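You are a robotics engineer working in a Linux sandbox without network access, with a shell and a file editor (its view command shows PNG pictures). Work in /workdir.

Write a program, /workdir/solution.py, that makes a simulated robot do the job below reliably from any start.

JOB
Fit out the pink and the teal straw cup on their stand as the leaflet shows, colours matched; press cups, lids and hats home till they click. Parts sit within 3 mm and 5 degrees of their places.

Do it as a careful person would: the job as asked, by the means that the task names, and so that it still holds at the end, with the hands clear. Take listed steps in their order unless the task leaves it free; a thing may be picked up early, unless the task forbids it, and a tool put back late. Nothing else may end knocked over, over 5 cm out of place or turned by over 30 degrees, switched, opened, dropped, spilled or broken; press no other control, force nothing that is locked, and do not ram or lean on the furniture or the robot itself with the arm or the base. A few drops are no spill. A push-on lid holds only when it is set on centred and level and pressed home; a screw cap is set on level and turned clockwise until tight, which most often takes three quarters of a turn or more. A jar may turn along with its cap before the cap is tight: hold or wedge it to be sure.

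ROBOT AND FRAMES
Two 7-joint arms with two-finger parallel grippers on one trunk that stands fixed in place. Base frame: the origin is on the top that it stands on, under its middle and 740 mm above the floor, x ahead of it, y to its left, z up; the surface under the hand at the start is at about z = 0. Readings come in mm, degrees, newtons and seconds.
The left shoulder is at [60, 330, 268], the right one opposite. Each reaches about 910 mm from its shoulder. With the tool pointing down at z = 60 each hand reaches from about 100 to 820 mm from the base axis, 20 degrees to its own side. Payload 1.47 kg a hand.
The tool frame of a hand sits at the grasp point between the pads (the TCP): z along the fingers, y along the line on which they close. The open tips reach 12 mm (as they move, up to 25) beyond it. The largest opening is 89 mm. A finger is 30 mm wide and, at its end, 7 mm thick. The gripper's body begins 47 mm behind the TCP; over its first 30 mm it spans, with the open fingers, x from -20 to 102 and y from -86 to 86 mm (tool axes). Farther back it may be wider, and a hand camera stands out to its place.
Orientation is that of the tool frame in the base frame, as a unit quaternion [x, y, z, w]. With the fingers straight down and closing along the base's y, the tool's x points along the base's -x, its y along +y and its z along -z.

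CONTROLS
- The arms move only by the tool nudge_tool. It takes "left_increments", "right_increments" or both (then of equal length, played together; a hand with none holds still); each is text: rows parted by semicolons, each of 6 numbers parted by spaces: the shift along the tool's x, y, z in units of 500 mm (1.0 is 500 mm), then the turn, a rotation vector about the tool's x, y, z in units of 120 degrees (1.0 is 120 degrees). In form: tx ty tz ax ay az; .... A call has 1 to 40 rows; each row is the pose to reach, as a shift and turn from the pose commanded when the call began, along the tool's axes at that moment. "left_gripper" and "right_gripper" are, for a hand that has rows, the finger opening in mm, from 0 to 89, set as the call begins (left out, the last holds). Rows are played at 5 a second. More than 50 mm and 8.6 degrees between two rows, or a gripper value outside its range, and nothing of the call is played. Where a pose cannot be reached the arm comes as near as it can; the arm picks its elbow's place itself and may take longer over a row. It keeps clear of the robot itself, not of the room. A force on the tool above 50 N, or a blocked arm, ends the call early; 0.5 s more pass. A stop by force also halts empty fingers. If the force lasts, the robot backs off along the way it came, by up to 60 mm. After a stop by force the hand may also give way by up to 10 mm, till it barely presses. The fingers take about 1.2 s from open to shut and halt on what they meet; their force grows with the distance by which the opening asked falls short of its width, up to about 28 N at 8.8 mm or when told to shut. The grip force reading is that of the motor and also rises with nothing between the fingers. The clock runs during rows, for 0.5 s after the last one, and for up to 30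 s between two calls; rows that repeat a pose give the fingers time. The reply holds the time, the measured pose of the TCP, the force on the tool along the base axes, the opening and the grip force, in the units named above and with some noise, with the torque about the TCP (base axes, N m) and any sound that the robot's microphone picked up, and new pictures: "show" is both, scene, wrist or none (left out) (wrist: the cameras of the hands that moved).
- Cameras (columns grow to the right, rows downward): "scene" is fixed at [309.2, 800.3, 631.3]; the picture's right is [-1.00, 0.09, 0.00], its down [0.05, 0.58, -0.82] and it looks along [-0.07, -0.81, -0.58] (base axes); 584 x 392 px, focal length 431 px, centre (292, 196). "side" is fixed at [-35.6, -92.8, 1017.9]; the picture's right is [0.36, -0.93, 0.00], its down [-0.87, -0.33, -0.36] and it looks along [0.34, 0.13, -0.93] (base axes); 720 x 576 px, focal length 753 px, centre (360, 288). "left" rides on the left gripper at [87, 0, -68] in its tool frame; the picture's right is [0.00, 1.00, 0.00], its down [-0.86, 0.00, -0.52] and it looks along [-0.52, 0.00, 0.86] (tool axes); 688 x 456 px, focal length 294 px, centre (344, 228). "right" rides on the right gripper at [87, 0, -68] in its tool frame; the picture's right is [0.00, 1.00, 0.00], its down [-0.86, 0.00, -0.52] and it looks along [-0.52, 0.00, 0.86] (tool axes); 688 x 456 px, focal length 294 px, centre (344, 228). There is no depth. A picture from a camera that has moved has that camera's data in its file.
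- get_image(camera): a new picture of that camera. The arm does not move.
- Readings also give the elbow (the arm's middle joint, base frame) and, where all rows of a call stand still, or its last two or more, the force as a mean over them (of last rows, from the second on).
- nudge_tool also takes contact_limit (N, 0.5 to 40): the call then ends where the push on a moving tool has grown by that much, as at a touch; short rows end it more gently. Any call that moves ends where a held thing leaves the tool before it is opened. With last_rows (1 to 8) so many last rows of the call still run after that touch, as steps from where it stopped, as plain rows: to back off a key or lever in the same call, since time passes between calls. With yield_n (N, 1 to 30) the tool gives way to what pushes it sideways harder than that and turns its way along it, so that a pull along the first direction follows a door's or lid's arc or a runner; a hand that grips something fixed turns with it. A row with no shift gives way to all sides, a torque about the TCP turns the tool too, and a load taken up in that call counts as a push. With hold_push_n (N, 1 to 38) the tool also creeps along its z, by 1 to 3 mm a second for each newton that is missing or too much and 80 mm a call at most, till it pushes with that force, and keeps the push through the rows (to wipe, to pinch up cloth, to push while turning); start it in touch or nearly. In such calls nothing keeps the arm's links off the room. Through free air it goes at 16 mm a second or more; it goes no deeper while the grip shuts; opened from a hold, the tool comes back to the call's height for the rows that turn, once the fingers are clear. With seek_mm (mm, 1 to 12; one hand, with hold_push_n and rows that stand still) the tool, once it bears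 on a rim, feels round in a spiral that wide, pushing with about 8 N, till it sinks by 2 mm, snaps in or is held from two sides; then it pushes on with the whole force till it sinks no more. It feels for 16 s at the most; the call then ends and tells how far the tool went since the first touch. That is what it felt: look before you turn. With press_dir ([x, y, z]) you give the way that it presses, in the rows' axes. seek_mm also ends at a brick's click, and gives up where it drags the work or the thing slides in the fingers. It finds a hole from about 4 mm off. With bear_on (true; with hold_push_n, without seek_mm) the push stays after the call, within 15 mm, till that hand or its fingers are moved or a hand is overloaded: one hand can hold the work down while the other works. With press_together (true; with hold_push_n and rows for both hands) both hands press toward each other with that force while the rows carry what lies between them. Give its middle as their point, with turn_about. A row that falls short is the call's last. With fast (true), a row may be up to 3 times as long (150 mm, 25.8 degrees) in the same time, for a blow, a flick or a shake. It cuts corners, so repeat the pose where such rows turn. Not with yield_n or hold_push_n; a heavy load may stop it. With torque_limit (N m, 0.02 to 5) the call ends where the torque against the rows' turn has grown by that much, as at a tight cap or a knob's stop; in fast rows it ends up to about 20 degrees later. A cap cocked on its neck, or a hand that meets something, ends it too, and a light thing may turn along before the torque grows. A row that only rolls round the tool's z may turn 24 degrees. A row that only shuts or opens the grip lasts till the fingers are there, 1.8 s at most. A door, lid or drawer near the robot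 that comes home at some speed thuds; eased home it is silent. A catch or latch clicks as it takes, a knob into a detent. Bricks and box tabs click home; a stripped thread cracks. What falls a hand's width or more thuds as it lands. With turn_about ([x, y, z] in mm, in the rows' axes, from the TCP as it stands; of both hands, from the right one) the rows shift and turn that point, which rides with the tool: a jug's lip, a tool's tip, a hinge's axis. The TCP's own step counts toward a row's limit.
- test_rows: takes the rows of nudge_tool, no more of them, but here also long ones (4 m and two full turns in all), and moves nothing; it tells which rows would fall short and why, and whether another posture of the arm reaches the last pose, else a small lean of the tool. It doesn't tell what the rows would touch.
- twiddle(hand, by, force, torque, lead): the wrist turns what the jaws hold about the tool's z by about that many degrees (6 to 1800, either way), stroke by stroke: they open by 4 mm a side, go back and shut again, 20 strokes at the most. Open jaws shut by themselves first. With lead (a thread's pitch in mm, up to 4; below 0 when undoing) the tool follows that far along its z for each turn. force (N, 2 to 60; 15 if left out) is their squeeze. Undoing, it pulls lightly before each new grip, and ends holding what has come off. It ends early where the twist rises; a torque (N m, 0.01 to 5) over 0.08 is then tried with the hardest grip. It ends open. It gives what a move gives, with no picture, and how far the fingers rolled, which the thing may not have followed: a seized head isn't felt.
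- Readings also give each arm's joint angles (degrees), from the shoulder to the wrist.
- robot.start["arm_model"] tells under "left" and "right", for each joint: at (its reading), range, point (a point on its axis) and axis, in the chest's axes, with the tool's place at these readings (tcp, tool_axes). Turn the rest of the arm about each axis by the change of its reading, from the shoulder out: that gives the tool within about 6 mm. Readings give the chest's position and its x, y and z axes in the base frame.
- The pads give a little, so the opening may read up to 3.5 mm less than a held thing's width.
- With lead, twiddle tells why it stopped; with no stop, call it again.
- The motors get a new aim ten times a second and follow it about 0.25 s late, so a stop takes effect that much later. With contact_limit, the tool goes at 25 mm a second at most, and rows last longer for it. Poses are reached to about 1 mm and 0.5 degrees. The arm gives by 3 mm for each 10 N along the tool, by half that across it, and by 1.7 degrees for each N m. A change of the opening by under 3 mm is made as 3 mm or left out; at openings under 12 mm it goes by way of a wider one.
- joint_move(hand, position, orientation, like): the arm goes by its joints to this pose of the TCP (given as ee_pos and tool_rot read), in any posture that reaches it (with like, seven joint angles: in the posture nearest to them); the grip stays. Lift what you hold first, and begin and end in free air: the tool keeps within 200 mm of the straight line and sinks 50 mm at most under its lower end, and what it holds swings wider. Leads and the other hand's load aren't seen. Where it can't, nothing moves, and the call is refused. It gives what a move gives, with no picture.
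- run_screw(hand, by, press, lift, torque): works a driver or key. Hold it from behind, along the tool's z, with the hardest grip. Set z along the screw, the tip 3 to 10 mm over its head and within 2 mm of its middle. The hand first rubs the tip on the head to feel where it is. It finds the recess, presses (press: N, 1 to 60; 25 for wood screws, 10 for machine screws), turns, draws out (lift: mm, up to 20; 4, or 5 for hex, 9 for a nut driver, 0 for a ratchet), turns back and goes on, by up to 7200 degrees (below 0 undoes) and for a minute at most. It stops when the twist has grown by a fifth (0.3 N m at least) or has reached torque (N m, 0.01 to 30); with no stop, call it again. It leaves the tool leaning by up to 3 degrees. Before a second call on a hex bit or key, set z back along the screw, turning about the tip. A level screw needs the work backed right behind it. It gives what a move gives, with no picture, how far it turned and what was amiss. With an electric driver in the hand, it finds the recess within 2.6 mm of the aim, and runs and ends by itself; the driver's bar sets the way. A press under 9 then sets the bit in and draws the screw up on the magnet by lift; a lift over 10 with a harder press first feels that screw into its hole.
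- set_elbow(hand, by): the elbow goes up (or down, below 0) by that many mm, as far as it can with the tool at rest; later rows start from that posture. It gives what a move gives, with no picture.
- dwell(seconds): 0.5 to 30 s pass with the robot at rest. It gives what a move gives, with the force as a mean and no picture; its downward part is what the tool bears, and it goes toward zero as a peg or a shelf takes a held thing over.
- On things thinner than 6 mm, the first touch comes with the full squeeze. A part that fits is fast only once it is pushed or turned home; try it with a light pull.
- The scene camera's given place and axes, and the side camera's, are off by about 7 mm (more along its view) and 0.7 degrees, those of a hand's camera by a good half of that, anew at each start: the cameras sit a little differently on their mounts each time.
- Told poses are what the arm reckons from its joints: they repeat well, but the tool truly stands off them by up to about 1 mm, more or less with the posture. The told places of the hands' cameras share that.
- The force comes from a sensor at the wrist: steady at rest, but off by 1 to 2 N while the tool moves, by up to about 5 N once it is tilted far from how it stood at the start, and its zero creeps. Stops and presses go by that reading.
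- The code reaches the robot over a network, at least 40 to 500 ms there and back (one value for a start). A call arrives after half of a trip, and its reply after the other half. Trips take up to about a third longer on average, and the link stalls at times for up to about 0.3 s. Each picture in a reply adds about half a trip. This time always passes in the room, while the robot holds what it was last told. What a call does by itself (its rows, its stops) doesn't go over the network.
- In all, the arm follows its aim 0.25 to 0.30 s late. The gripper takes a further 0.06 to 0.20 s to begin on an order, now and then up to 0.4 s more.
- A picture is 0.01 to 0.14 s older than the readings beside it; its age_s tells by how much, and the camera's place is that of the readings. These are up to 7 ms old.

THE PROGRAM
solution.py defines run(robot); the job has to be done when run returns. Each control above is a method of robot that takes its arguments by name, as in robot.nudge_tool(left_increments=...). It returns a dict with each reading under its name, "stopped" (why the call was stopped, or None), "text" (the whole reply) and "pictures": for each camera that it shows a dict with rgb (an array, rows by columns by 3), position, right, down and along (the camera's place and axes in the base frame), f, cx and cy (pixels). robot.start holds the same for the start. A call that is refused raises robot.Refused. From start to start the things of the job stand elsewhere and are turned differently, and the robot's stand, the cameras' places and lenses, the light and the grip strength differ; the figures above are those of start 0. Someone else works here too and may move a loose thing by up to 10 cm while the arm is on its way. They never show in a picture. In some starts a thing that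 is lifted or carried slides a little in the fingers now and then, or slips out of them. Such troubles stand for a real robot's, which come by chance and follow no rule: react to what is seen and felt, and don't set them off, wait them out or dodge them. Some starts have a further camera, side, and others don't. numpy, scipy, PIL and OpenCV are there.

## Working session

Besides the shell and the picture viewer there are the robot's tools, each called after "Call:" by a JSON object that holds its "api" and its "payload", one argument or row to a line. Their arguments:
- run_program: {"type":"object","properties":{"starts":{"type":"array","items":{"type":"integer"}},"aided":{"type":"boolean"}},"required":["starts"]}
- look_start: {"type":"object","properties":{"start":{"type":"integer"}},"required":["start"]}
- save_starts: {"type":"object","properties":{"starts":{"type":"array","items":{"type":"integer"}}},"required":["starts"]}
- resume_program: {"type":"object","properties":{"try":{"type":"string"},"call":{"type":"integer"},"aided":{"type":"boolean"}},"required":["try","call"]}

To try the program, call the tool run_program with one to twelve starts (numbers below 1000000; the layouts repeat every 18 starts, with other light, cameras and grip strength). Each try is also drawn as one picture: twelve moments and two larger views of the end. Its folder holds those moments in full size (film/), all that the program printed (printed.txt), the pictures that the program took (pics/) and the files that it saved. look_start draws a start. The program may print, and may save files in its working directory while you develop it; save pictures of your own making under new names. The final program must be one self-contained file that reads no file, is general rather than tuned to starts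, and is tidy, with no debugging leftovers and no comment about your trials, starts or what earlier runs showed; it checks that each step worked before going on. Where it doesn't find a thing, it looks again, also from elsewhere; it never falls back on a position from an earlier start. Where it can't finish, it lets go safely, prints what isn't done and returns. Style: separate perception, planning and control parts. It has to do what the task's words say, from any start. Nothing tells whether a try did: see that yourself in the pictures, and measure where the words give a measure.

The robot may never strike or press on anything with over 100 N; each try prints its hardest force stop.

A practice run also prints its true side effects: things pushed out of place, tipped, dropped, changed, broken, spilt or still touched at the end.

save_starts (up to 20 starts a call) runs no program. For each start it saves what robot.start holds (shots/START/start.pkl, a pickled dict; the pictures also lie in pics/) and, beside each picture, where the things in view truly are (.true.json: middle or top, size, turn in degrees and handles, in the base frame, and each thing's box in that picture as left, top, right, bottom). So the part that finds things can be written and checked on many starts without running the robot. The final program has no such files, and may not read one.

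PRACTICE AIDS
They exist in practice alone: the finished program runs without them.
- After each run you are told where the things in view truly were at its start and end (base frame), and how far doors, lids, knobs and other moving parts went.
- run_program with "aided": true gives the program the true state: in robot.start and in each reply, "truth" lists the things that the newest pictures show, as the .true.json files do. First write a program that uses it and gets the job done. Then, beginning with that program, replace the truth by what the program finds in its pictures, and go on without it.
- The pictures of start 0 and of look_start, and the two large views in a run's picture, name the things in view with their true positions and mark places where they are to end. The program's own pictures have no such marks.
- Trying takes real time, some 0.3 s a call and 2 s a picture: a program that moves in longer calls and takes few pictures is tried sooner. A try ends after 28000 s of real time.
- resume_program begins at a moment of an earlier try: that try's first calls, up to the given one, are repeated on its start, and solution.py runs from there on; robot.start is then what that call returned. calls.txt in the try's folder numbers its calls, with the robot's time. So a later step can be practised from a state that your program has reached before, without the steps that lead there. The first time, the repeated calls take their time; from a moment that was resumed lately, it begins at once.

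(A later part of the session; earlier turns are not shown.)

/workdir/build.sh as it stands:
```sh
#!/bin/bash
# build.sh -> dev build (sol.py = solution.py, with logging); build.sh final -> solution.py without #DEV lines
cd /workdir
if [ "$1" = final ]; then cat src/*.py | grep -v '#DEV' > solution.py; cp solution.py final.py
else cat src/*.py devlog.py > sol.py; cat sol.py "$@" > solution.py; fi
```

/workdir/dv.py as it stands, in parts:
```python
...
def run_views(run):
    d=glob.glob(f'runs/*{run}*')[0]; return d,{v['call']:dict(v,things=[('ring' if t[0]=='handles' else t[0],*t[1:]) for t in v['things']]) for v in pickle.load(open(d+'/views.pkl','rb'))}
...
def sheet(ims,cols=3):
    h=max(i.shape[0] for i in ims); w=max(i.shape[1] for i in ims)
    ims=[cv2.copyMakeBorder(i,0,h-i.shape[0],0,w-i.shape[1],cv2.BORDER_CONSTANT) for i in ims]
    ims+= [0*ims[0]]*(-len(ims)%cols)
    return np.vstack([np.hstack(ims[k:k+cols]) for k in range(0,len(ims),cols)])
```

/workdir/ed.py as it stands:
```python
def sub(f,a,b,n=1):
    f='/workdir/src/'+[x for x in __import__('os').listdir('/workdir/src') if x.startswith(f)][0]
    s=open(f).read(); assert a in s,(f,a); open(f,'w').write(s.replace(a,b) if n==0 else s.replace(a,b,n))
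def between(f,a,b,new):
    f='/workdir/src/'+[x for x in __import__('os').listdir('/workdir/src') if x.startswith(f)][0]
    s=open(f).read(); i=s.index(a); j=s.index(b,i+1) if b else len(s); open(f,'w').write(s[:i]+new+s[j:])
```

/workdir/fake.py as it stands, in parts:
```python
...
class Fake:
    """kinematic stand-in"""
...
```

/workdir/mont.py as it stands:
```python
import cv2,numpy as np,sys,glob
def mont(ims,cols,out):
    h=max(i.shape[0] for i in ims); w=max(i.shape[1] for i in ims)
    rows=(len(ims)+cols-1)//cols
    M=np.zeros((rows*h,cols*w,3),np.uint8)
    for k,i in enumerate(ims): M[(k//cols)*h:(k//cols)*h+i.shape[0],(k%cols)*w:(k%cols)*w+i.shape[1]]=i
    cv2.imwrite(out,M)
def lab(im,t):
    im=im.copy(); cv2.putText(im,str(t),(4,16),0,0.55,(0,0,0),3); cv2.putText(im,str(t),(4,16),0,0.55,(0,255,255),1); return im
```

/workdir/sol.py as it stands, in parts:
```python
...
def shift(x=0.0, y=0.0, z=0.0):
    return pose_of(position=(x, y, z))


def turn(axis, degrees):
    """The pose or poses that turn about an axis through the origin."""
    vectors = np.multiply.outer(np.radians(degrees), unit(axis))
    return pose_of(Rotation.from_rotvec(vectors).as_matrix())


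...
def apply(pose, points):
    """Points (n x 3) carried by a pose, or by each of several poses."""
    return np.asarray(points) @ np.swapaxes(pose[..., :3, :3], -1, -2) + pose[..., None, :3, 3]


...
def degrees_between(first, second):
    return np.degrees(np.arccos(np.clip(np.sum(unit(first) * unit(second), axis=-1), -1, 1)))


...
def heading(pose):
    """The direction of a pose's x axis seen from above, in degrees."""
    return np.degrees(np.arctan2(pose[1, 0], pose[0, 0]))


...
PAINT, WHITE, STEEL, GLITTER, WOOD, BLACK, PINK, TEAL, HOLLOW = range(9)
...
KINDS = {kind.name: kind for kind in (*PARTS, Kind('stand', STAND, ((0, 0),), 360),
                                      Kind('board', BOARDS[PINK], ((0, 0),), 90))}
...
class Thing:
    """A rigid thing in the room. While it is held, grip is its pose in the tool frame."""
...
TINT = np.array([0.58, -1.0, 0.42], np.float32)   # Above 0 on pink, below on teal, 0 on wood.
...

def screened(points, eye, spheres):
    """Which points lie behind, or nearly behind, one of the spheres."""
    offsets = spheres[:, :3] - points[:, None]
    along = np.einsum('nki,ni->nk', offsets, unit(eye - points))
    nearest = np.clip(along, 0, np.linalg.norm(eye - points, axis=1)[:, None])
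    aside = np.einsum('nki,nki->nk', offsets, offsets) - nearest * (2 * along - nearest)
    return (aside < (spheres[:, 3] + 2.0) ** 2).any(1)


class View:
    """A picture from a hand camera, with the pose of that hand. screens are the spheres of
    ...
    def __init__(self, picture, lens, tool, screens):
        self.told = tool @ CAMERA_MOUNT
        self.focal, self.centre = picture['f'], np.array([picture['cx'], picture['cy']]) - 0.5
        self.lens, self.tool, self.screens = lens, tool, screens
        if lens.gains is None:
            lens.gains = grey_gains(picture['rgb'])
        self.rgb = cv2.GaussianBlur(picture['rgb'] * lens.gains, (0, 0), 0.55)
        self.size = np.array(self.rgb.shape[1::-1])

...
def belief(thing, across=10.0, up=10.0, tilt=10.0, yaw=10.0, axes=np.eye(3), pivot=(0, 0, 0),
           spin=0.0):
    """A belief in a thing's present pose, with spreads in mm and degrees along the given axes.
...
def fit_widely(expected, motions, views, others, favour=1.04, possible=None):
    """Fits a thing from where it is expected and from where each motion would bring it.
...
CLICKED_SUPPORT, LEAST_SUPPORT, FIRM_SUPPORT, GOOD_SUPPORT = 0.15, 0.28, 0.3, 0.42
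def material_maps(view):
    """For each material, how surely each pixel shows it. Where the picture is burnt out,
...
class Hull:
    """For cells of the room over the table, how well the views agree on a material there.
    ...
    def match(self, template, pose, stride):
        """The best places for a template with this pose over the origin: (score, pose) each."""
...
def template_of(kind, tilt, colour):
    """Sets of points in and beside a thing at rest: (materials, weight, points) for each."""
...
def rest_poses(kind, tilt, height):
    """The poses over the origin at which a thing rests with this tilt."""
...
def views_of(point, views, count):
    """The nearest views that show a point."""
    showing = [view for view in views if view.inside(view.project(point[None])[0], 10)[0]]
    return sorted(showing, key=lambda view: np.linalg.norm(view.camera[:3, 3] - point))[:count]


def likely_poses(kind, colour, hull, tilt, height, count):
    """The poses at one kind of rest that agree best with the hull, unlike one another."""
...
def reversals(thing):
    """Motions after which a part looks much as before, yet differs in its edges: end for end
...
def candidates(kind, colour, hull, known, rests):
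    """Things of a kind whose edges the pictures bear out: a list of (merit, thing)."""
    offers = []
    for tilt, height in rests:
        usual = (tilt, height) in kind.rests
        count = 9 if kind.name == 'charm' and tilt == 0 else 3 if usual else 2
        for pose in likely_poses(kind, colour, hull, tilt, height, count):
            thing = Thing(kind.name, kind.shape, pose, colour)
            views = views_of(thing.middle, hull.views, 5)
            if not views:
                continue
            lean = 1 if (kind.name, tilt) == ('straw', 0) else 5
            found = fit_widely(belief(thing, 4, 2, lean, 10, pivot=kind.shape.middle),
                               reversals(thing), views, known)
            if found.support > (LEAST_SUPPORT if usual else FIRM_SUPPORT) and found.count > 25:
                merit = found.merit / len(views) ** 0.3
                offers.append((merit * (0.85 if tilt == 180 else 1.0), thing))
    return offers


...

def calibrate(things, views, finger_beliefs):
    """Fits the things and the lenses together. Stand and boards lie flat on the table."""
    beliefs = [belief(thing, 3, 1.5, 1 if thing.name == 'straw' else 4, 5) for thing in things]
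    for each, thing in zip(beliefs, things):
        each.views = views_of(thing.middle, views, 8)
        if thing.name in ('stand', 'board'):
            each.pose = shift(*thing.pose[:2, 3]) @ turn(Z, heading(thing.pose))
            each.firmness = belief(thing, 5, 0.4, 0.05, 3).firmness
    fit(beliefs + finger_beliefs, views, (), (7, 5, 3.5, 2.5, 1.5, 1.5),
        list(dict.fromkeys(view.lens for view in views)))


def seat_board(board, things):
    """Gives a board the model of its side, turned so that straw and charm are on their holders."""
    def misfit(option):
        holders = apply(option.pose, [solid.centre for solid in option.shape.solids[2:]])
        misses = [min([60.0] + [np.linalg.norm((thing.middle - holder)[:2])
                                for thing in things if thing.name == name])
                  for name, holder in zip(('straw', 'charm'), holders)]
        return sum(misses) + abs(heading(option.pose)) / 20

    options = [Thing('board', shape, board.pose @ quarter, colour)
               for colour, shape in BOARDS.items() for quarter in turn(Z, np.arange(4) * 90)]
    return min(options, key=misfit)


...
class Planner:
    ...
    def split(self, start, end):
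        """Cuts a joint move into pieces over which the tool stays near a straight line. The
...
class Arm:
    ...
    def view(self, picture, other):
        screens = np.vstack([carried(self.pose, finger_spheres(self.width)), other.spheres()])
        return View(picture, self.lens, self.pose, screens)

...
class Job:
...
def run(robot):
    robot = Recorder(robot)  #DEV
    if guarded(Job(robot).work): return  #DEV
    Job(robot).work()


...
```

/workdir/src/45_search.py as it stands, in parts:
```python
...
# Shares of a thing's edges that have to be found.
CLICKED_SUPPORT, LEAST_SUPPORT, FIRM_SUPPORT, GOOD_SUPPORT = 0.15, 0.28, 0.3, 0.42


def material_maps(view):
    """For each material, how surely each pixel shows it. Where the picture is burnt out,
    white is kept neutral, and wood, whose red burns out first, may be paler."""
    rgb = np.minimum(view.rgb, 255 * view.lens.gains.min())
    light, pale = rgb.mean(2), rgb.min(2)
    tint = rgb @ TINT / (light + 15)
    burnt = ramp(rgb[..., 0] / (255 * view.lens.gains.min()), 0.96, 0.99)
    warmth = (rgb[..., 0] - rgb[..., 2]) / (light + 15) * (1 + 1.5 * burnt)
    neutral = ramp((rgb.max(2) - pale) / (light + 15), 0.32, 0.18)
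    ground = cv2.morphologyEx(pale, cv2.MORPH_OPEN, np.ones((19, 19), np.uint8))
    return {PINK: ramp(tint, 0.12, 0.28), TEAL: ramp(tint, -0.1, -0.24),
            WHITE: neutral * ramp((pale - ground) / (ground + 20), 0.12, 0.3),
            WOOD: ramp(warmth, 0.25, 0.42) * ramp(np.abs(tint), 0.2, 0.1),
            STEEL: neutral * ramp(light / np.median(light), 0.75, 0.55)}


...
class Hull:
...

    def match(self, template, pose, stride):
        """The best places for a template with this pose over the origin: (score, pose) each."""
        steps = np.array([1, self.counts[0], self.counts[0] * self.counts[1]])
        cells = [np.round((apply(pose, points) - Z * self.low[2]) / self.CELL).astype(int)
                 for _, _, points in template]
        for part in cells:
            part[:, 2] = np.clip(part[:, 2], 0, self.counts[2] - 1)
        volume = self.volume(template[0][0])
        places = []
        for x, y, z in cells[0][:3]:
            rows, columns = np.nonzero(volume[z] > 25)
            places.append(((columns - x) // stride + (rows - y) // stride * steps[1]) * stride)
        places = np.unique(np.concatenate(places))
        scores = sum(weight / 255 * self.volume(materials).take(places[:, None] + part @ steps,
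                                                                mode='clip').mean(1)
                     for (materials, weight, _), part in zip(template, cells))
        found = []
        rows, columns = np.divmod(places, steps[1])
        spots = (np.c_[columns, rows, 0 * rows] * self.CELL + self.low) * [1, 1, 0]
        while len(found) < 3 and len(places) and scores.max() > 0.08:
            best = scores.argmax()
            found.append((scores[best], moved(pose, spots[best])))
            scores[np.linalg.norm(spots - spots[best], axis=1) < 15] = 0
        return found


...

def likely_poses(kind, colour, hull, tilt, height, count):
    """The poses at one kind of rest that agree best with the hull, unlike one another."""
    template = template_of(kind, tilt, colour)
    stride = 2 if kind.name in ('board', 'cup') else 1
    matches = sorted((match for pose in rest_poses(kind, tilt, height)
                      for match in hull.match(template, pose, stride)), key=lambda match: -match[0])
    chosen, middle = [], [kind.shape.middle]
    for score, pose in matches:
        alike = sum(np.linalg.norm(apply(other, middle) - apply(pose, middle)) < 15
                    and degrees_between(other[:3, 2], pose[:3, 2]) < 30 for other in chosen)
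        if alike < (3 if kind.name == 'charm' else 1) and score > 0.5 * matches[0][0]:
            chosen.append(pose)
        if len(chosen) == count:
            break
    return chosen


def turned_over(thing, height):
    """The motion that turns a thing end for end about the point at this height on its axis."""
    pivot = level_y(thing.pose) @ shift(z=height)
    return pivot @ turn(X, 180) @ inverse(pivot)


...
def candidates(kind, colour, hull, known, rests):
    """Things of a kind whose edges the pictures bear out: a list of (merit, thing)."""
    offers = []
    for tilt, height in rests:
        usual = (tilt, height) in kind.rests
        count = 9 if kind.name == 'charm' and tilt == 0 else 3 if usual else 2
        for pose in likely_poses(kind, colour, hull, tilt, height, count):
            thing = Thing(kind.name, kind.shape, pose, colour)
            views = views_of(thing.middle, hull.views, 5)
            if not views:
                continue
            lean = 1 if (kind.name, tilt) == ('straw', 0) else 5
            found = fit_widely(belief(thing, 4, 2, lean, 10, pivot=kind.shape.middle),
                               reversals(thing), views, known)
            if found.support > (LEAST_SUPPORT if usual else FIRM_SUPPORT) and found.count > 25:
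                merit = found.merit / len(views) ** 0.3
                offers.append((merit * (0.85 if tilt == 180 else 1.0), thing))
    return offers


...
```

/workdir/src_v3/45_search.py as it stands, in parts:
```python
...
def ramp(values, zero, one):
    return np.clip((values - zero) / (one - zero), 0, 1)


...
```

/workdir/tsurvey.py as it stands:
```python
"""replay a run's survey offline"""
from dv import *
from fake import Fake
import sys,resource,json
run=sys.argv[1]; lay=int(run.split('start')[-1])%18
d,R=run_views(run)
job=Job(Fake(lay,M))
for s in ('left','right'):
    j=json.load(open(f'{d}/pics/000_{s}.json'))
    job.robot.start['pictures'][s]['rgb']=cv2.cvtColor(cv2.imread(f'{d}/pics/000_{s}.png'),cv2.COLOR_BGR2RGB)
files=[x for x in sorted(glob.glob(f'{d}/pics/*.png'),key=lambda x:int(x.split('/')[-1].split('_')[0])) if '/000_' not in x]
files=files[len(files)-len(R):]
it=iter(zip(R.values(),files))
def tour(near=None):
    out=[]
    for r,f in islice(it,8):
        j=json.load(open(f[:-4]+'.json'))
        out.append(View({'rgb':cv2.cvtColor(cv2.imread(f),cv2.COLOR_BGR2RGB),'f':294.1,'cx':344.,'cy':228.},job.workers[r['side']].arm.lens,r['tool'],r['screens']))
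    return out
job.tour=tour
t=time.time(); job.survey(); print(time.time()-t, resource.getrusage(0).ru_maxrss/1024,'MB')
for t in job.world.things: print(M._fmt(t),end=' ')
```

```bash
cd /workdir; cat > tboard.py <<'EOF'
"""board search on a run's first tour"""
from dv import *
from fake import Fake
import sys,json
def setup(run):
    lay=int(run.split('start')[-1])%18
    d,R=run_views(run)
    job=Job(Fake(lay,M))
    for s in ('left','right'):
        job.robot.start['pictures'][s]['rgb']=cv2.cvtColor(cv2.imread(f'{d}/pics/000_{s}.png'),cv2.COLOR_BGR2RGB)
    files=[x for x in sorted(glob.glob(f'{d}/pics/*.png'),key=lambda x:int(x.split('/')[-1].split('_')[0])) if '/000_' not in x]
    files=files[len(files)-len(R):]
    views=[]
    for r,f in list(zip(R.values(),files))[:8]:
        raw=cv2.cvtColor(cv2.imread(f),cv2.COLOR_BGR2RGB)
        lens=job.workers[r['side']].arm.lens
        lens.gains=r['gains']
        v=View({'rgb':raw,'f':294.1,'cx':344.,'cy':228.},lens,r['tool'],r['screens']); v.raw=raw; v.side=r['side']
        views.append(v)
    last=list(R.values())
    for s in ('left','right'):
        job.workers[s].arm.lens.error=[r for r in last if r['side']==s][-1]['error']
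    return job,views,R
if __name__=='__main__':
    job,views,R=setup(sys.argv[1])
    kind=KINDS['board']; hull=Hull(views,[])
    print(kind.rests)
    for tilt,height in kind.rests:
        template=template_of(kind,tilt,None)
        ms=sorted((m for pose in rest_poses(kind,tilt,height) for m in hull.match(template,pose,2)),key=lambda m:-m[0])
        print([(round(s,2),p[:2,3].round(),round(heading(p))) for s,p in ms[:10]])
        for pose in likely_poses(kind,None,hull,tilt,height,3):
            t=Thing('board',kind.shape,pose,None); vs=views_of(t.middle,views,5)
            f=fit_widely(belief(t,4,2,5,10,pivot=kind.shape.middle),reversals(t),vs,[])
            print(pose[:3,3].round(1),round(heading(pose)),'->',t.pose[:3,3].round(1),round(heading(t.pose),1),round(f.support,2),f.count)
    ims=[]
    for v in views:
        m=material_maps(v)[WOOD]
        ims.append(cv2.resize(np.hstack([cv2.cvtColor(v.raw,cv2.COLOR_RGB2BGR),cv2.cvtColor((m*255).astype(np.uint8),cv2.COLOR_GRAY2BGR)]),None,fx=.5,fy=.5,interpolation=cv2.INTER_AREA))
    cv2.imwrite('v/a.png',sheet(ims,2))
EOF
python tboard.py 042_start419
```

```text
((0, 0),)
[(np.float64(0.58), array([ 315., -210.]), 0), (np.float64(0.57), array([ 320., -205.]), 84), (np.float64(0.52), array([ 320., -205.]), 87), (np.float64(0.49), array([ 315., -210.]), 3), (np.float64(0.47), array([ 330., -210.]), 0), (np.float64(0.43), array([ 330., -215.]), 3), (np.float64(0.43), array([ 320., -210.]), 81), (np.float64(0.43), array([ 315., -215.]), 6), (np.float64(0.41), array([ 330., -215.]), 6), (np.float64(0.39), array([ 275., -205.]), 0)]
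[ 315. -210.    0.] 0 -> [ 316.1 -207.8    2.2] -3.0 0.27 2236
[ 330. -210.    0.] 0 -> [ 328.  -209.8   -1.3] -0.6 0.21 2196
[ 275. -205.    0.] 0 -> [ 275.4 -203.2   -3.6] -2.6 0.12 2183
```

View /workdir/v/a.png

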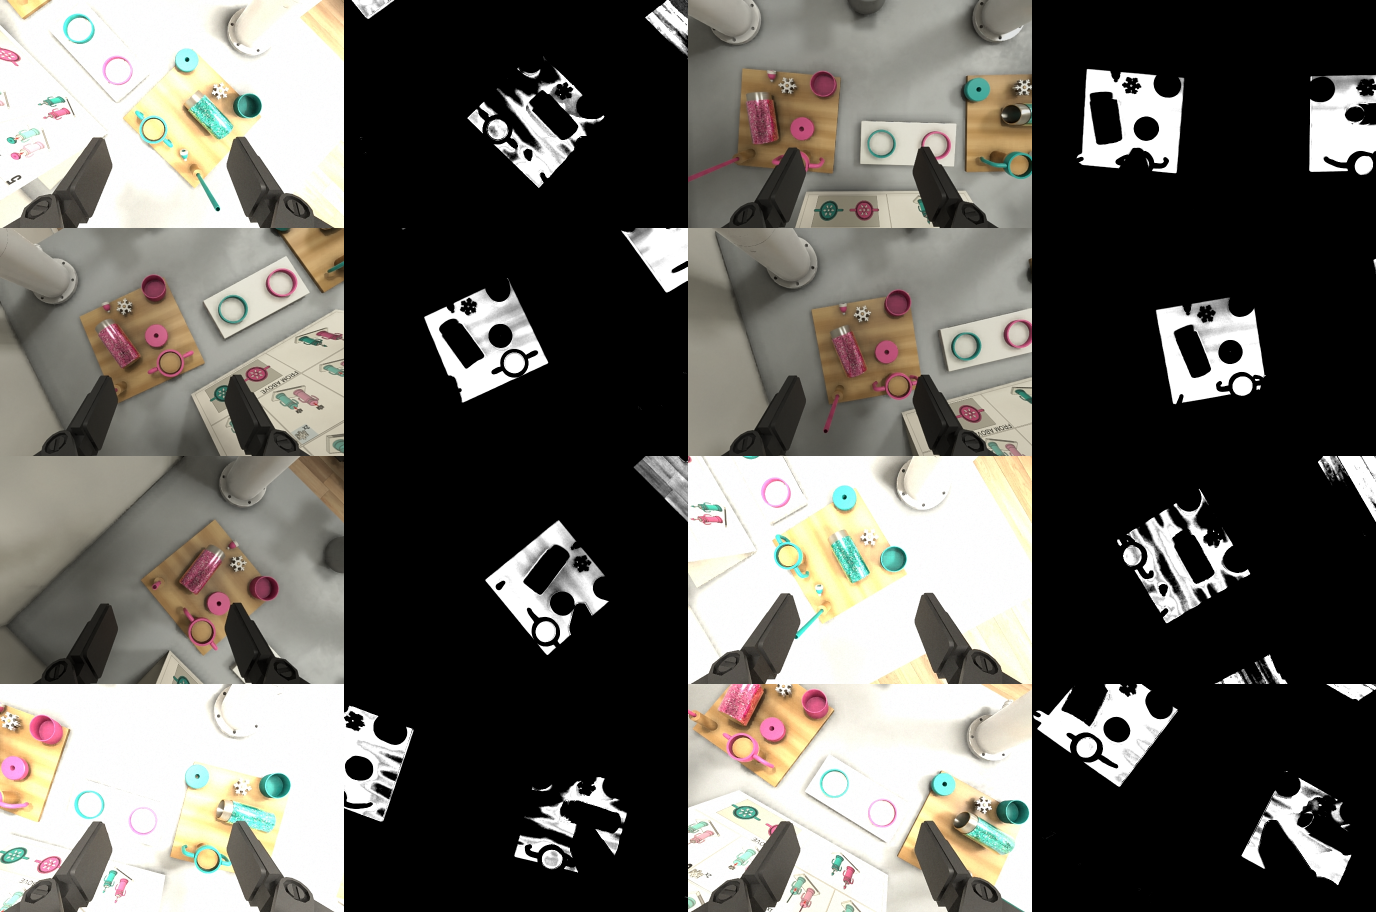

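```bash
cd /workdir; cat > e1.py <<'EOF'
from ed import *
sub('40','''def screened(points, eye, spheres):''','''def true_colours(rgb, gains):
    """A picture without its colour cast. Where it is burnt out, white is kept neutral, and
    wood, whose red burns out first, gets some of that back."""
    top = 255 * gains.min()
    colours = np.minimum(rgb * gains, top)
    burnt = ramp(colours[..., 0] / top, 0.96, 0.99)
    colours[..., 0] += burnt * np.maximum(-colours @ TINT, 0) / TINT[0]
    return colours


def screened(points, eye, spheres):''')
sub('40','''cv2.GaussianBlur(picture['rgb'] * lens.gains, (0, 0), 0.55)''','''cv2.GaussianBlur(true_colours(picture['rgb'], lens.gains), (0, 0), 0.55)''')
between('45','def material_maps(view):','    neutral = ramp(','''def material_maps(view):
    """For each material, how surely each pixel shows it."""
    rgb = view.rgb
    light, pale = rgb.mean(2), rgb.min(2)
    tint, warmth = rgb @ TINT / (light + 15), (rgb[..., 0] - rgb[..., 2]) / (light + 15)
''')
sub('45','''    def match(self, template, pose, stride):
        """The best places for a template with this pose over the origin: (score, pose) each."""''','''    def match(self, template, pose, stride, apart):
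        """The best places for a template with this pose over the origin, so far apart at least:
        (score, pose) each."""''')
sub('45','''scores[np.linalg.norm(spots - spots[best], axis=1) < 15] = 0''','''scores[np.linalg.norm(spots - spots[best], axis=1) < apart] = 0''')
between('45','def likely_poses(','def turned_over(','''def likely_poses(kind, colour, hull, tilt, height, count):
    """The poses at one kind of rest that agree best with the hull, few of them alike."""
    template = template_of(kind, tilt, colour)
    stride = 2 if kind.name in ('board', 'cup') else 1
    apart, least_share = (150, 0.25) if kind.name == 'board' else (15, 0.5)
    matches = [match for pose in rest_poses(kind, tilt, height)
               for match in hull.match(template, pose, stride, apart)]
    matches.sort(key=lambda match: -match[0])
    chosen, middle = [], [kind.shape.middle]
    for score, pose in matches:
        alike = sum(np.linalg.norm(apply(other, middle) - apply(pose, middle)) < apart
                    and degrees_between(other[:3, 2], pose[:3, 2]) < 30 for other in chosen)
        if alike < (3 if kind.name in HARD_TO_TURN else 1) and score > least_share * matches[0][0]:
            chosen.append(pose)
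        if len(chosen) == count:
            break
    return chosen


''')
sub('45','''        count = 9 if kind.name == 'charm' and tilt == 0 else 3 if usual else 2''','''        count = 9 if kind.name in HARD_TO_TURN and tilt == 0 else 3 if usual else 2''')
sub('45','''= 0.15, 0.28, 0.3, 0.42
''','''= 0.15, 0.28, 0.3, 0.42
HARD_TO_TURN = ('board', 'charm')   # Their colour tells their place well, their turn poorly.
''')
EOF
cat ed.py; python e1.py; sed -n 1,25p src/45_search.py; ./build.sh; sed -i 's/hull.match(template,pose,2)/hull.match(template,pose,2,150)/; s/likely_poses(kind,None,hull,tilt,height,3)/likely_poses(kind,None,hull,tilt,height,9)/' tboard.py; python tboard.py 042_start419; python tsurvey.py 042_start419
```

```text
def sub(f,a,b,n=1):
    f='/workdir/src/'+[x for x in __import__('os').listdir('/workdir/src') if x.startswith(f)][0]
    s=open(f).read(); assert a in s,(f,a); open(f,'w').write(s.replace(a,b) if n==0 else s.replace(a,b,n))
def between(f,a,b,new):
    f='/workdir/src/'+[x for x in __import__('os').listdir('/workdir/src') if x.startswith(f)][0]
    s=open(f).read(); i=s.index(a); j=s.index(b,i+1) if b else len(s); open(f,'w').write(s[:i]+new+s[j:])

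# =====================================================================================
# Perception: finding things
# =====================================================================================

# Shares of a thing's edges that have to be found.
CLICKED_SUPPORT, LEAST_SUPPORT, FIRM_SUPPORT, GOOD_SUPPORT = 0.15, 0.28, 0.3, 0.42
HARD_TO_TURN = ('board', 'charm')   # Their colour tells their place well, their turn poorly.


def material_maps(view):
    """For each material, how surely each pixel shows it."""
    rgb = view.rgb
    light, pale = rgb.mean(2), rgb.min(2)
    tint, warmth = rgb @ TINT / (light + 15), (rgb[..., 0] - rgb[..., 2]) / (light + 15)
    neutral = ramp((rgb.max(2) - pale) / (light + 15), 0.32, 0.18)
    ground = cv2.morphologyEx(pale, cv2.MORPH_OPEN, np.ones((19, 19), np.uint8))
    return {PINK: ramp(tint, 0.12, 0.28), TEAL: ramp(tint, -0.1, -0.24),
            WHITE: neutral * ramp((pale - ground) / (ground + 20), 0.12, 0.3),
            WOOD: ramp(warmth, 0.25, 0.42) * ramp(np.abs(tint), 0.2, 0.1),
            STEEL: neutral * ramp(light / np.median(light), 0.75, 0.55)}


def covered(view, solids, grow=2):
    """The pixels that these solids, each given with its pose, cover."""
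((0, 0),)
[(np.float64(0.57), array([ 315., -210.]), 0), (np.float64(0.56), array([ 320., -205.]), 84), (np.float64(0.51), array([ 320., -205.]), 87), (np.float64(0.47), array([ 315., -210.]), 3), (np.float64(0.41), array([ 320., -210.]), 81), (np.float64(0.41), array([ 330., -215.]), 6), (np.float64(0.39), array([ 310., -220.]), 9), (np.float64(0.38), array([ 325., -210.]), 78), (np.float64(0.37), array([ 305., -225.]), 12), (np.float64(0.37), array([ 300., -250.]), 33)]
[ 315. -210.    0.] 0 -> [ 316.1 -207.8    2.2] -3.0 0.27 2233
[ 320. -205.    0.] 84 -> [ 320.  -205.    -0.5] 84.4 0.34 2277
[ 320. -205.    0.] 87 -> [ 319.9 -205.1   -0.5] 84.5 0.34 2281
[460. 380.   0.] 87 -> [459.4 380.7  -7. ] 89.7 0.15 1533
[330. 375.   0.] 3 -> [330.1 378.3  -1.4] 1.9 0.25 1902
[ 305. -355.    0.] 84 -> [ 305.3 -356.6    1.1] 84.4 0.15 1856
[330. 380.   0.] 0 -> [329.  379.9  -3.1] 0.9 0.26 1563
[ 160. -195.    0.] 0 -> [ 161.7 -190.7   -1.3] -4.2 0.09 2359
[ 490. -225.    0.] 81 -> [ 487.9 -224.7    0.6] 81.9 0.12 1948
56.51816272735596 331.984375 MB
<leaflet [577.9, 50.0, 132.2] t62.0 h0> <stand [376.5, 101.9, 12.5] t0.0 h-92> <boardp [318.6, -205.3, 31.5] t0.0 h-6> <boott [215.4, 452.3, 20.9] t0.0 h-14> <bootp [226.5, -107.1, 20.9] t0.0 h-3> <ringp [408.1, -163.9, 39.9] t0.0 h85> <lidp [334.1, -163.6, 17.0] t0.0 h3> <cupp [305.9, -253.6, 34.7] t90.0 h-83> <ringt [412.9, 331.0, 38.9] t0.0 h91> <lidt [242.0, 267.7, 18.6] t4.6 h-9> <charm [228.7, -197.0, 20.7] t0.0 h24> <hatp [203.9, -238.9, 15.5] t113.0 h76> <strawp [398.8, -303.5, 92.1] t0.2 h-5> <charm [237.5, 379.0, 20.3] t0.0 h30> <strawt [417.5, 471.9, 90.6] t0.2 h8> <hatt [410.2, 429.7, 12.5] t106.7 h149> <cupt [302.9, 395.7, 30.4] t90.0 h-2> <boardt [327.0, 380.6, 28.1] t0.0 h1> 
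```

View /workdir/v/a.png

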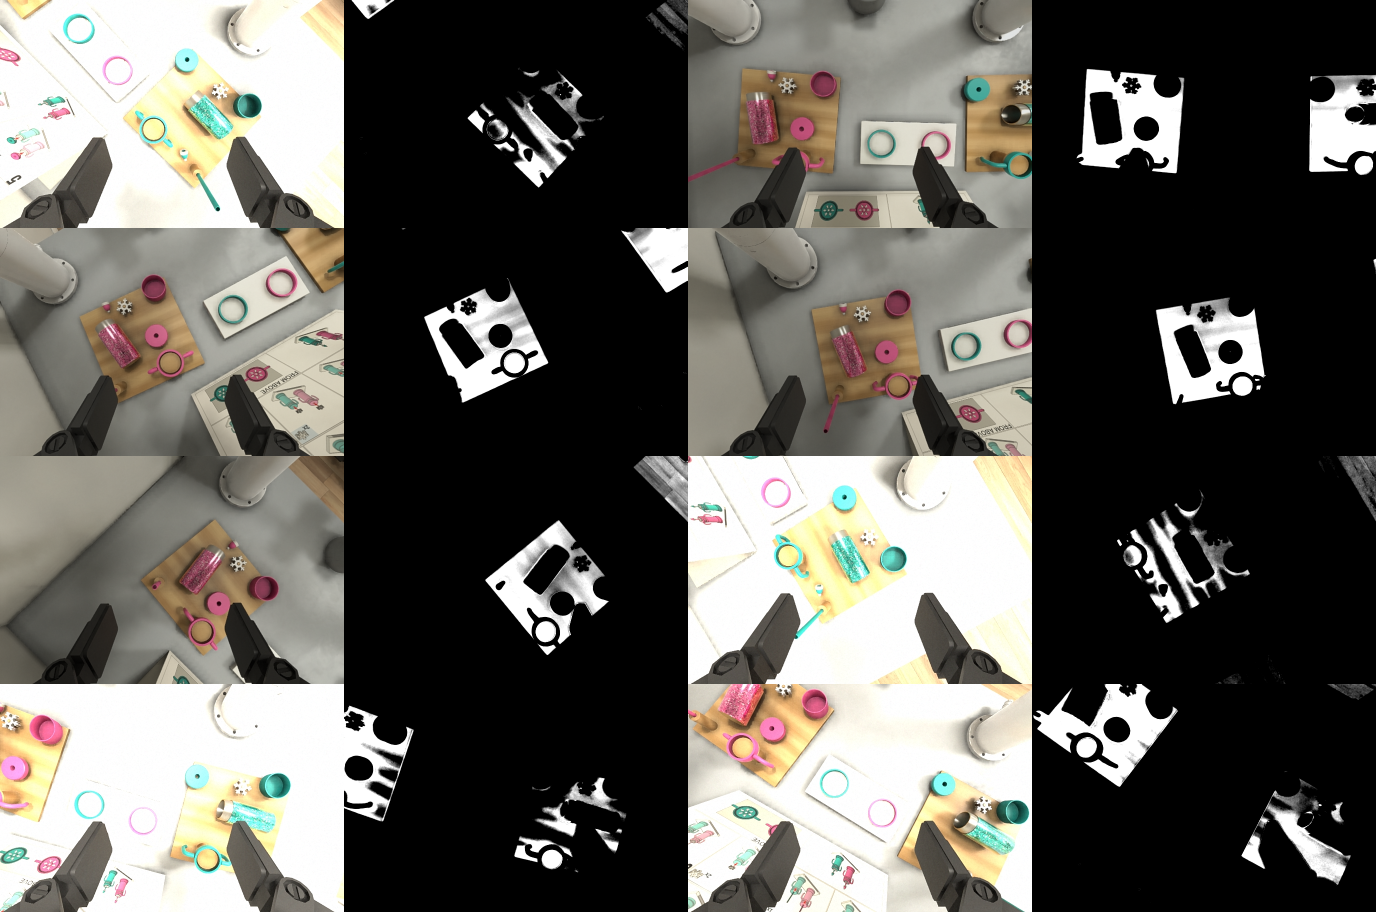

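```bash
cd /workdir; cat > t.py <<'EOF'
from tboard import *
job,views,R=setup('042_start419')
v=views[5]
print(v.lens.gains, views[1].lens.gains)
for y in (150,200,250,280):
    print([tuple(int(c) for c in v.raw[y,x]) for x in range(230,380,15)])
v=views[2]
print([tuple(int(c) for c in v.raw[200,x]) for x in range(200,380,15)])
EOF
python t.py; grep -n "BOARD\|'board'" src/20_parts.py src/47_tracking.py src/50_planning.py src/55_grasps.py src/70_work.py src/30_world.py; cat src/47_tracking.py | sed -n 1,75p
```

```text
[0.94166416 0.98823535 1.0785319 ] [0.9636364 0.9794007 1.0618557]
[(252, 253, 204), (255, 255, 178), (255, 249, 170), (253, 235, 161), (254, 241, 169), (218, 210, 181), (255, 255, 181), (255, 254, 181), (255, 239, 183), (248, 237, 201)]
[(233, 206, 147), (251, 251, 177), (252, 253, 199), (255, 234, 152), (229, 184, 130), (138, 237, 215), (71, 177, 152), (231, 255, 255), (246, 200, 146), (254, 223, 165)]
[(254, 251, 170), (255, 255, 181), (254, 244, 153), (253, 255, 199), (255, 254, 192), (255, 251, 164), (252, 232, 156), (113, 214, 187), (254, 231, 161), (255, 255, 184)]
[(255, 255, 250), (255, 250, 167), (254, 254, 181), (254, 238, 151), (253, 254, 188), (251, 252, 187), (255, 255, 166), (255, 255, 202), (252, 254, 184), (254, 255, 245)]
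[(119, 111, 96), (209, 139, 165), (173, 86, 115), (108, 88, 63), (131, 105, 73), (128, 100, 69), (131, 102, 72), (194, 99, 129), (201, 105, 135), (164, 137, 99), (181, 148, 105), (177, 144, 99)]
src/20_parts.py:49:BOARD_TOP, LID_TOP = 8.0, 145.7
src/20_parts.py:57:    return Shape(block((-124.6, 124.6), (-124.6, 124.6), (0, BOARD_TOP), WOOD),
src/20_parts.py:62:BOARDS = {PINK: parts_board(1), TEAL: parts_board(-1)}
src/20_parts.py:132:                                      Kind('board', BOARDS[PINK], ((0, 0),), 90))}
src/47_tracking.py:17:    for level in (0, BOARD_TOP):
src/47_tracking.py:23:    if thing.name in ('stand', 'board'):
src/55_grasps.py:306:    return x[best], y[best], BOARD_TOP * filled[best][0]
src/55_grasps.py:318:    for board in world.named('board'):


# =====================================================================================
# Perception: keeping track of things
# =====================================================================================

STRAW_PIVOT = Z * 110   # Where a fitted straw passes through the lid.


def steady(thing):
    """A thing that seems to rest nearly on an end or on its side does so exactly, and none
    sinks into the table or a board."""
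    axis = thing.pose[:3, 2]
    for rest in (Z, -Z, unit(axis * [1, 1, 0])):
        if thing.name != 'straw' and degrees_between(axis, rest) < 3:
            thing.pose = aligned(thing.pose, rest, thing.shape.middle)
    for level in (0, BOARD_TOP):
        if 0 < level - thing.underside < 2.5:
            thing.pose = moved(thing.pose, Z * (level - thing.underside))


def resting_belief(thing):
    if thing.name in ('stand', 'board'):
        return belief(thing, 3, 0.3, 0.05, 2)
    upright = abs(thing.pose[2, 2]) > 0.999
    yaw = 0.1 if upright and not KINDS[thing.name].period else 6
    return belief(thing, 3, 0.3 if upright else 0.8, 0.15 if upright else 2, yaw,
                  pivot=thing.shape.middle)


def tell_ends(boot, views, others):
    """A boot has the same outline from both ends, but seen aslant only the closed end is evenly
    lit. Turns the model over if near views clearly show its other end."""
    disc = np.vstack([shifts_round(radius, 24)[:, :3, 3] for radius in (8, 15, 20, 24)])
    doubt = 0.0
    for view in views:
        eye = apply(inverse(boot.pose), [view.camera[:3, 3]])[0] - BOOT.middle
        points = apply(boot.pose, disc + BOOT.middle * (1 + np.sign(eye[2])))
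        seen = view.inside(view.project(points)[0], 3) & ~view.hidden(points, others)
        if seen.mean() < 0.6 or np.linalg.norm(eye) > 300:
            continue
        light = np.log(view.sample(view.rgb.max(2), points[None, seen])[0] + 10)
        plane = np.c_[disc[seen, :2], np.ones(seen.sum())]
        shades = light - plane @ np.linalg.lstsq(plane, light, rcond=None)[0]
        unevenness, slant = np.ptp(np.percentile(shades, (8, 92))), degrees_between(eye, Z)
        if 28 < slant < 62:
            doubt += 0.18 - unevenness
        elif slant > 118:
            doubt += unevenness - 0.36
    if doubt > 0:
        note('boot turned over', boot, doubt)  #DEV
        boot.pose = turned_over(boot, BOOT.middle[2]) @ boot.pose


def still_there(thing, views, things, least=FIRM_SUPPORT):
    """Whether the views show a thing about where it was, None if they cannot tell.
    If they show it well, its pose is brought up to date."""
    views = views_of(thing.middle, views, 3)
    if not views:
        return None
    others, trial = [each for each in things if each is not thing], replace(thing)
    found = fit_widely(resting_belief(trial), reversals(trial), views, others)
    if found.refutes(GOOD_SUPPORT):
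        trial = replace(thing)
        found = fit_widely(resting_belief(trial), shifts_round(5), views, others)
    note('still', thing, trial, found)  #DEV
    if found.count < ENOUGH_EDGES:
        return None
    if found.support > FIRM_SUPPORT:
        thing.pose = trial.pose
        if thing.name == 'boot':
            tell_ends(thing, views, others)
        steady(thing)
    return not found.refutes(least)
```

```bash
cd /workdir; cat > e1.py <<'EOF'
from ed import *
sub('45','''    """For each material, how surely each pixel shows it."""''','''    """For each material, how surely each pixel shows it. Wood is paler where it is burnt out."""''')
sub('45','''WOOD: ramp(warmth, 0.25, 0.42) * ramp(np.abs(tint), 0.2, 0.1),''','''WOOD: ramp(warmth * (1 + 2 * burnt), 0.25, 0.42) * ramp(np.abs(tint), 0.2, 0.1),''')
sub('45','''    neutral = ramp((rgb.max(2) - pale)''','''    burnt = ramp(rgb[..., 0] / (255 * view.lens.gains.min()), 0.96, 1.0)
    neutral = ramp((rgb.max(2) - pale)''')
sub('45','''CLICKED_SUPPORT, LEAST_SUPPORT, FIRM_SUPPORT, GOOD_SUPPORT = 0.15, 0.28, 0.3, 0.42
''','''CLICKED_SUPPORT, BOARD_SUPPORT, LEAST_SUPPORT = 0.15, 0.2, 0.28
FIRM_SUPPORT, GOOD_SUPPORT = 0.3, 0.42
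''')
sub('45','''            if found.support > (LEAST_SUPPORT if usual else FIRM_SUPPORT) and found.count > 25:''','''            if found.support > least and found.count > 25:''')
sub('45','''else 3 if usual else 2
''','''else 3 if usual else 2
        least = BOARD_SUPPORT if kind.name == 'board' else LEAST_SUPPORT if usual else FIRM_SUPPORT
''')
sub('45','''    options = [Thing('board', shape, board.pose @ quarter, colour)''','''    options = [Thing('board', shape, on_table(board.pose) @ quarter, colour)''')
sub('45','''            each.pose = shift(*thing.pose[:2, 3]) @ turn(Z, heading(thing.pose))''','''            each.pose = on_table(thing.pose)''')
sub('45','''def calibrate(things, views, finger_beliefs):''','''def on_table(pose):
    return shift(*pose[:2, 3]) @ turn(Z, heading(pose))


def calibrate(things, views, finger_beliefs):''')
EOF
python e1.py; ./build.sh; python tboard.py 042_start419;  python tsurvey.py 042_start419
```

```text
((0, 0),)
[(np.float64(0.61), array([ 320., -205.]), 84), (np.float64(0.6), array([ 315., -210.]), 0), (np.float64(0.56), array([ 320., -205.]), 87), (np.float64(0.53), array([330., 380.]), 3), (np.float64(0.51), array([330., 380.]), 0), (np.float64(0.51), array([ 325., -215.]), 3), (np.float64(0.47), array([ 320., -210.]), 81), (np.float64(0.45), array([335., 375.]), 6), (np.float64(0.44), array([ 315., -215.]), 6), (np.float64(0.41), array([ 325., -210.]), 78)]
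[ 320. -205.    0.] 84 -> [ 320.  -205.    -0.5] 84.4 0.34 2277
[ 315. -210.    0.] 0 -> [ 316.1 -207.8    2.2] -3.0 0.27 2233
[ 320. -205.    0.] 87 -> [ 319.9 -205.1   -0.5] 84.5 0.34 2281
[330. 380.   0.] 3 -> [329.9 379.4  -2.2] 1.4 0.23 1581
[330. 380.   0.] 0 -> [329.  379.9  -3.1] 0.9 0.26 1563
[335. 375.   0.] 6 -> [333.3 375.2   0.9] 4.9 0.16 1914
[ 305. -355.    0.] 84 -> [ 305.3 -356.6    1.1] 84.4 0.15 1856
[ 165. -195.    0.] 0 -> [ 169.5 -192.1   -2.3] -3.1 0.09 2338
[ 490. -225.    0.] 81 -> [ 487.9 -224.7    0.6] 81.9 0.12 1948
50.69145226478577 331.87890625 MB
<leaflet [577.9, 50.0, 132.2] t62.0 h0> <stand [376.4, 101.4, 12.1] t0.0 h-92> <boardp [318.7, -205.1, 31.5] t0.0 h-6> <boardt [327.3, 380.0, 31.5] t0.0 h1> <boott [214.7, 453.3, 20.9] t0.0 h-3> <bootp [226.4, -107.8, 20.9] t0.0 h-6> <ringp [408.2, -163.8, 40.4] t0.0 h84> <lidp [334.5, -163.6, 17.2] t0.0 h-2> <cupp [305.5, -253.2, 34.8] t90.0 h-84> <ringt [412.9, 331.4, 39.6] t0.0 h91> <lidt [241.4, 267.9, 17.0] t0.0 h-6> <charm [228.7, -196.6, 20.9] t0.0 h25> <hatp [203.9, -238.8, 15.4] t112.5 h76> <strawp [399.0, -303.4, 91.9] t0.5 h-5> <charm [236.9, 379.0, 20.6] t0.0 h31> <strawt [416.3, 471.8, 91.8] t0.1 h5> <cupt [303.0, 395.4, 31.9] t90.0 h-1> <hatt [411.0, 429.4, 12.0] t109.1 h148> 
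```

View /workdir/v/a.png

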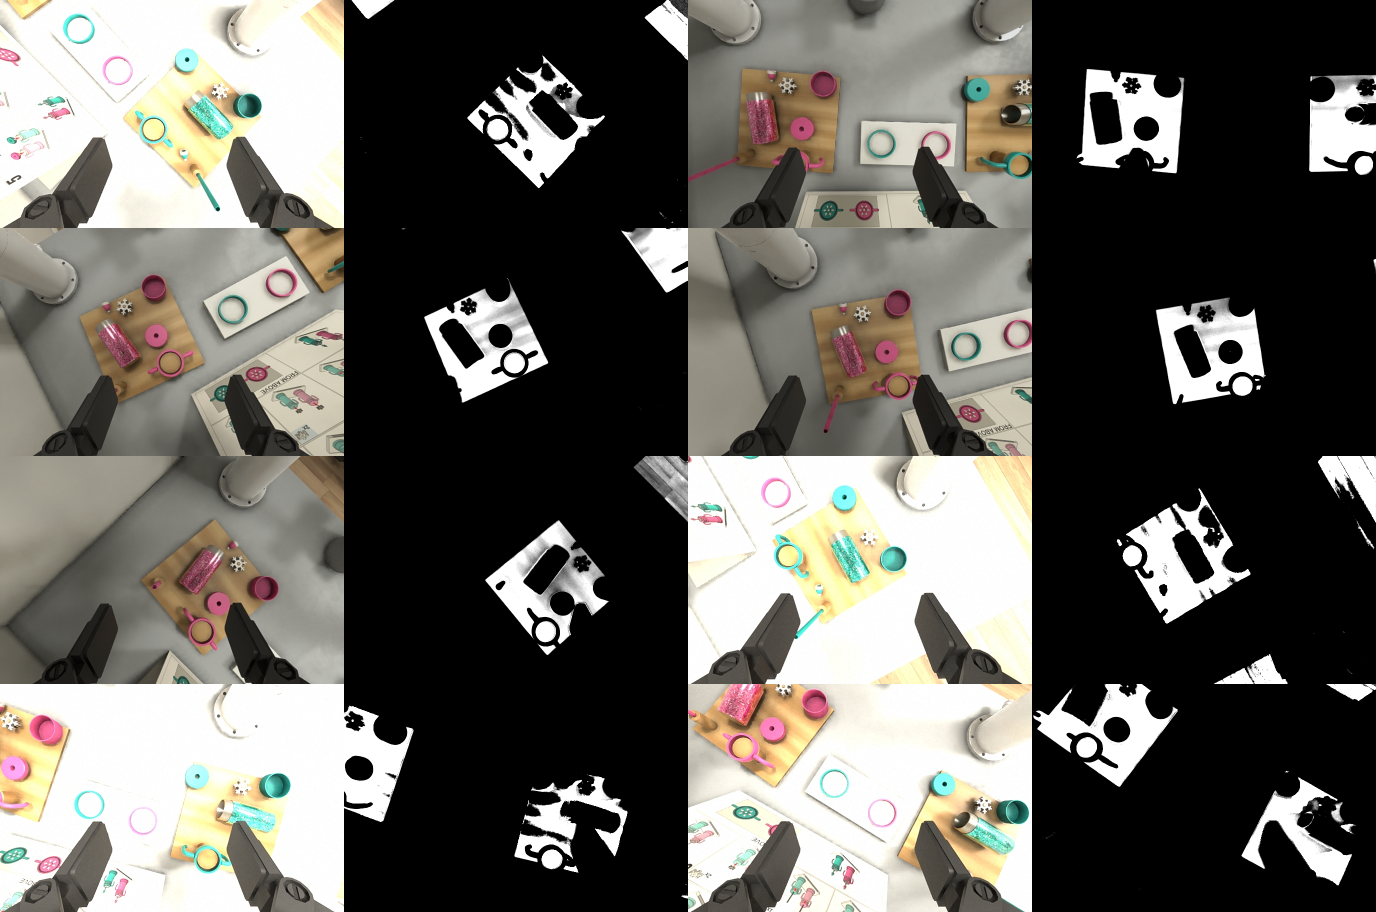

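```bash
cd /workdir; python chk.py; (python tsurvey.py 040_start399 > a.txt &  python tsurvey.py 042_start421 > b.txt; wait); cat a.txt; echo; cat b.txt; echo; (python tsurvey.py 040_start405 > a.txt &  python tsurvey.py 040_start411 > b.txt; wait); cat a.txt; echo; cat b.txt
```

```text
lines 3127 long [2564, 2703, 2991, 3073, 3088, 3089, 3093, 3099, 3104, 3108, 3109, 3110, 3111, 3115]
unused ['note_result', '__getattr__']
unbound {'traceback'}
unused local note_lineup {'before'}
64.01740717887878 333.43359375 MB
<leaflet [568.1, -103.1, 132.2] t62.0 h6> <stand [289.0, 3.0, 12.5] t0.0 h173> <boardp [328.1, -270.3, 31.5] t0.0 h0> <boardt [325.0, 309.6, 31.7] t0.0 h-13> <boott [224.9, 256.3, 20.9] t0.0 h-25> <bootp [243.0, -195.6, 20.9] t0.0 h-5> <ringp [413.3, -220.4, 40.8] t0.0 h90> <lidp [329.0, -218.5, 17.3] t0.0 h-11> <cupt [322.3, 364.3, 35.1] t90.0 h133> <lidt [313.4, 281.4, 17.3] t0.0 h-8> <cupp [330.1, -304.9, 34.8] t90.0 h80> <charm [237.3, 330.6, 21.3] t0.0 h17> <charm [237.8, -270.8, 20.9] t0.0 h30> <strawt [433.6, 376.5, 90.5] t0.1 h-21> <hatp [237.4, -346.3, 22.4] t0.0 h5> <strawp [417.8, -359.3, 90.5] t0.2 h1> <ringt [319.8, 180.5, 32.0] t5.4 h163> <hatt [374.2, 283.0, 15.3] t109.8 h-123> 
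59.60376524925232 331.69140625 MB
<leaflet [527.0, -3.5, 132.2] t62.0 h2> <stand [231.1, 37.2, 12.3] t0.1 h-161> <boardp [291.5, -220.8, 31.9] t0.0 h1> <boardt [278.2, 330.5, 31.5] t0.0 h0> <boott [192.8, 255.6, 20.9] t0.0 h-12> <bootp [182.4, -136.2, 21.0] t0.0 h-10> <ringp [375.9, -170.2, 41.1] t0.0 h91> <lidp [285.9, -191.0, 17.7] t0.0 h-8> <lidt [273.2, 300.5, 17.4] t0.0 h-34> <cupp [297.2, -296.0, 66.1] t0.0 h3> <cupt [280.2, 378.0, 34.8] t90.0 h52> <charm [187.9, 330.7, 21.0] t0.0 h30> <charm [200.9, -222.1, 21.2] t0.0 h30> <strawp [381.9, -309.8, 92.4] t0.3 h1> <strawt [368.2, 420.6, 90.5] t0.3 h-9> <hatt [143.9, 407.2, 7.5] t106.7 h180> <hatp [241.7, -273.5, 15.9] t101.1 h179> <ringt [363.6, 280.5, 38.9] t0.0 h90> 
58.462451696395874 334.06640625 MB
<leaflet [585.1, 20.5, 132.2] t62.0 h5> <stand [362.0, 58.2, 12.6] t0.0 h91> <boardp [337.6, -218.9, 31.5] t0.0 h-2> <boardt [339.1, 335.6, 31.7] t0.0 h-4> <bootp [254.7, -141.5, 21.2] t180.0 h2> <boott [345.7, 335.5, 20.9] t0.0 h-18> <ringt [420.3, 280.5, 40.5] t0.0 h86> <ringp [424.5, -172.1, 40.9] t0.0 h88> <lidt [322.9, 237.2, 17.0] t0.0 h-1> <lidp [339.1, -162.7, 17.9] t0.0 h-2> <cupp [340.0, -294.7, 66.5] t0.0 h1> <charm [247.7, -216.9, 21.1] t0.0 h28> <charm [248.5, 341.9, 21.1] t0.0 h26> <hatp [321.6, -236.6, 15.3] t110.4 h146> <hatt [210.4, 236.0, 15.5] t106.5 h-160> <strawp [424.8, -311.6, 90.5] t0.2 h-2> <strawt [434.6, 419.2, 90.5] t0.1 h-5> <cupt [345.3, 408.5, 64.4] t3.4 h-18> 
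57.949613094329834 333.796875 MB
<leaflet [563.8, 147.2, 132.2] t62.0 h1> <stand [337.0, 58.8, 11.8] t0.0 h-177> <boardp [328.7, -170.8, 31.5] t0.0 h-0> <boardt [335.8, 378.3, 31.5] t0.0 h-1> <boott [232.3, 278.7, 20.9] t0.0 h-11> <bootp [231.7, -74.8, 20.9] t0.0 h-3> <ringp [413.7, -120.9, 40.3] t0.0 h90> <lidt [330.5, 348.4, 17.0] t0.0 h1> <lidp [315.7, -96.8, 17.2] t0.0 h-4> <cupp [360.7, -234.2, 34.8] t90.0 h152> <charm [245.7, 379.5, 20.6] t0.0 h29> <charm [238.4, -170.8, 21.0] t0.0 h30> <strawp [418.8, -260.9, 90.5] t0.1 h-1> <hatt [219.6, 430.8, 15.5] t105.3 h-162> <hatp [316.1, -34.5, 7.5] t106.5 h-85> <strawt [427.2, 467.3, 90.5] t0.3 h-2> <ringt [420.7, 327.2, 39.3] t0.0 h89> <cupt [366.1, 457.1, 31.9] t90.0 h-19> 
```

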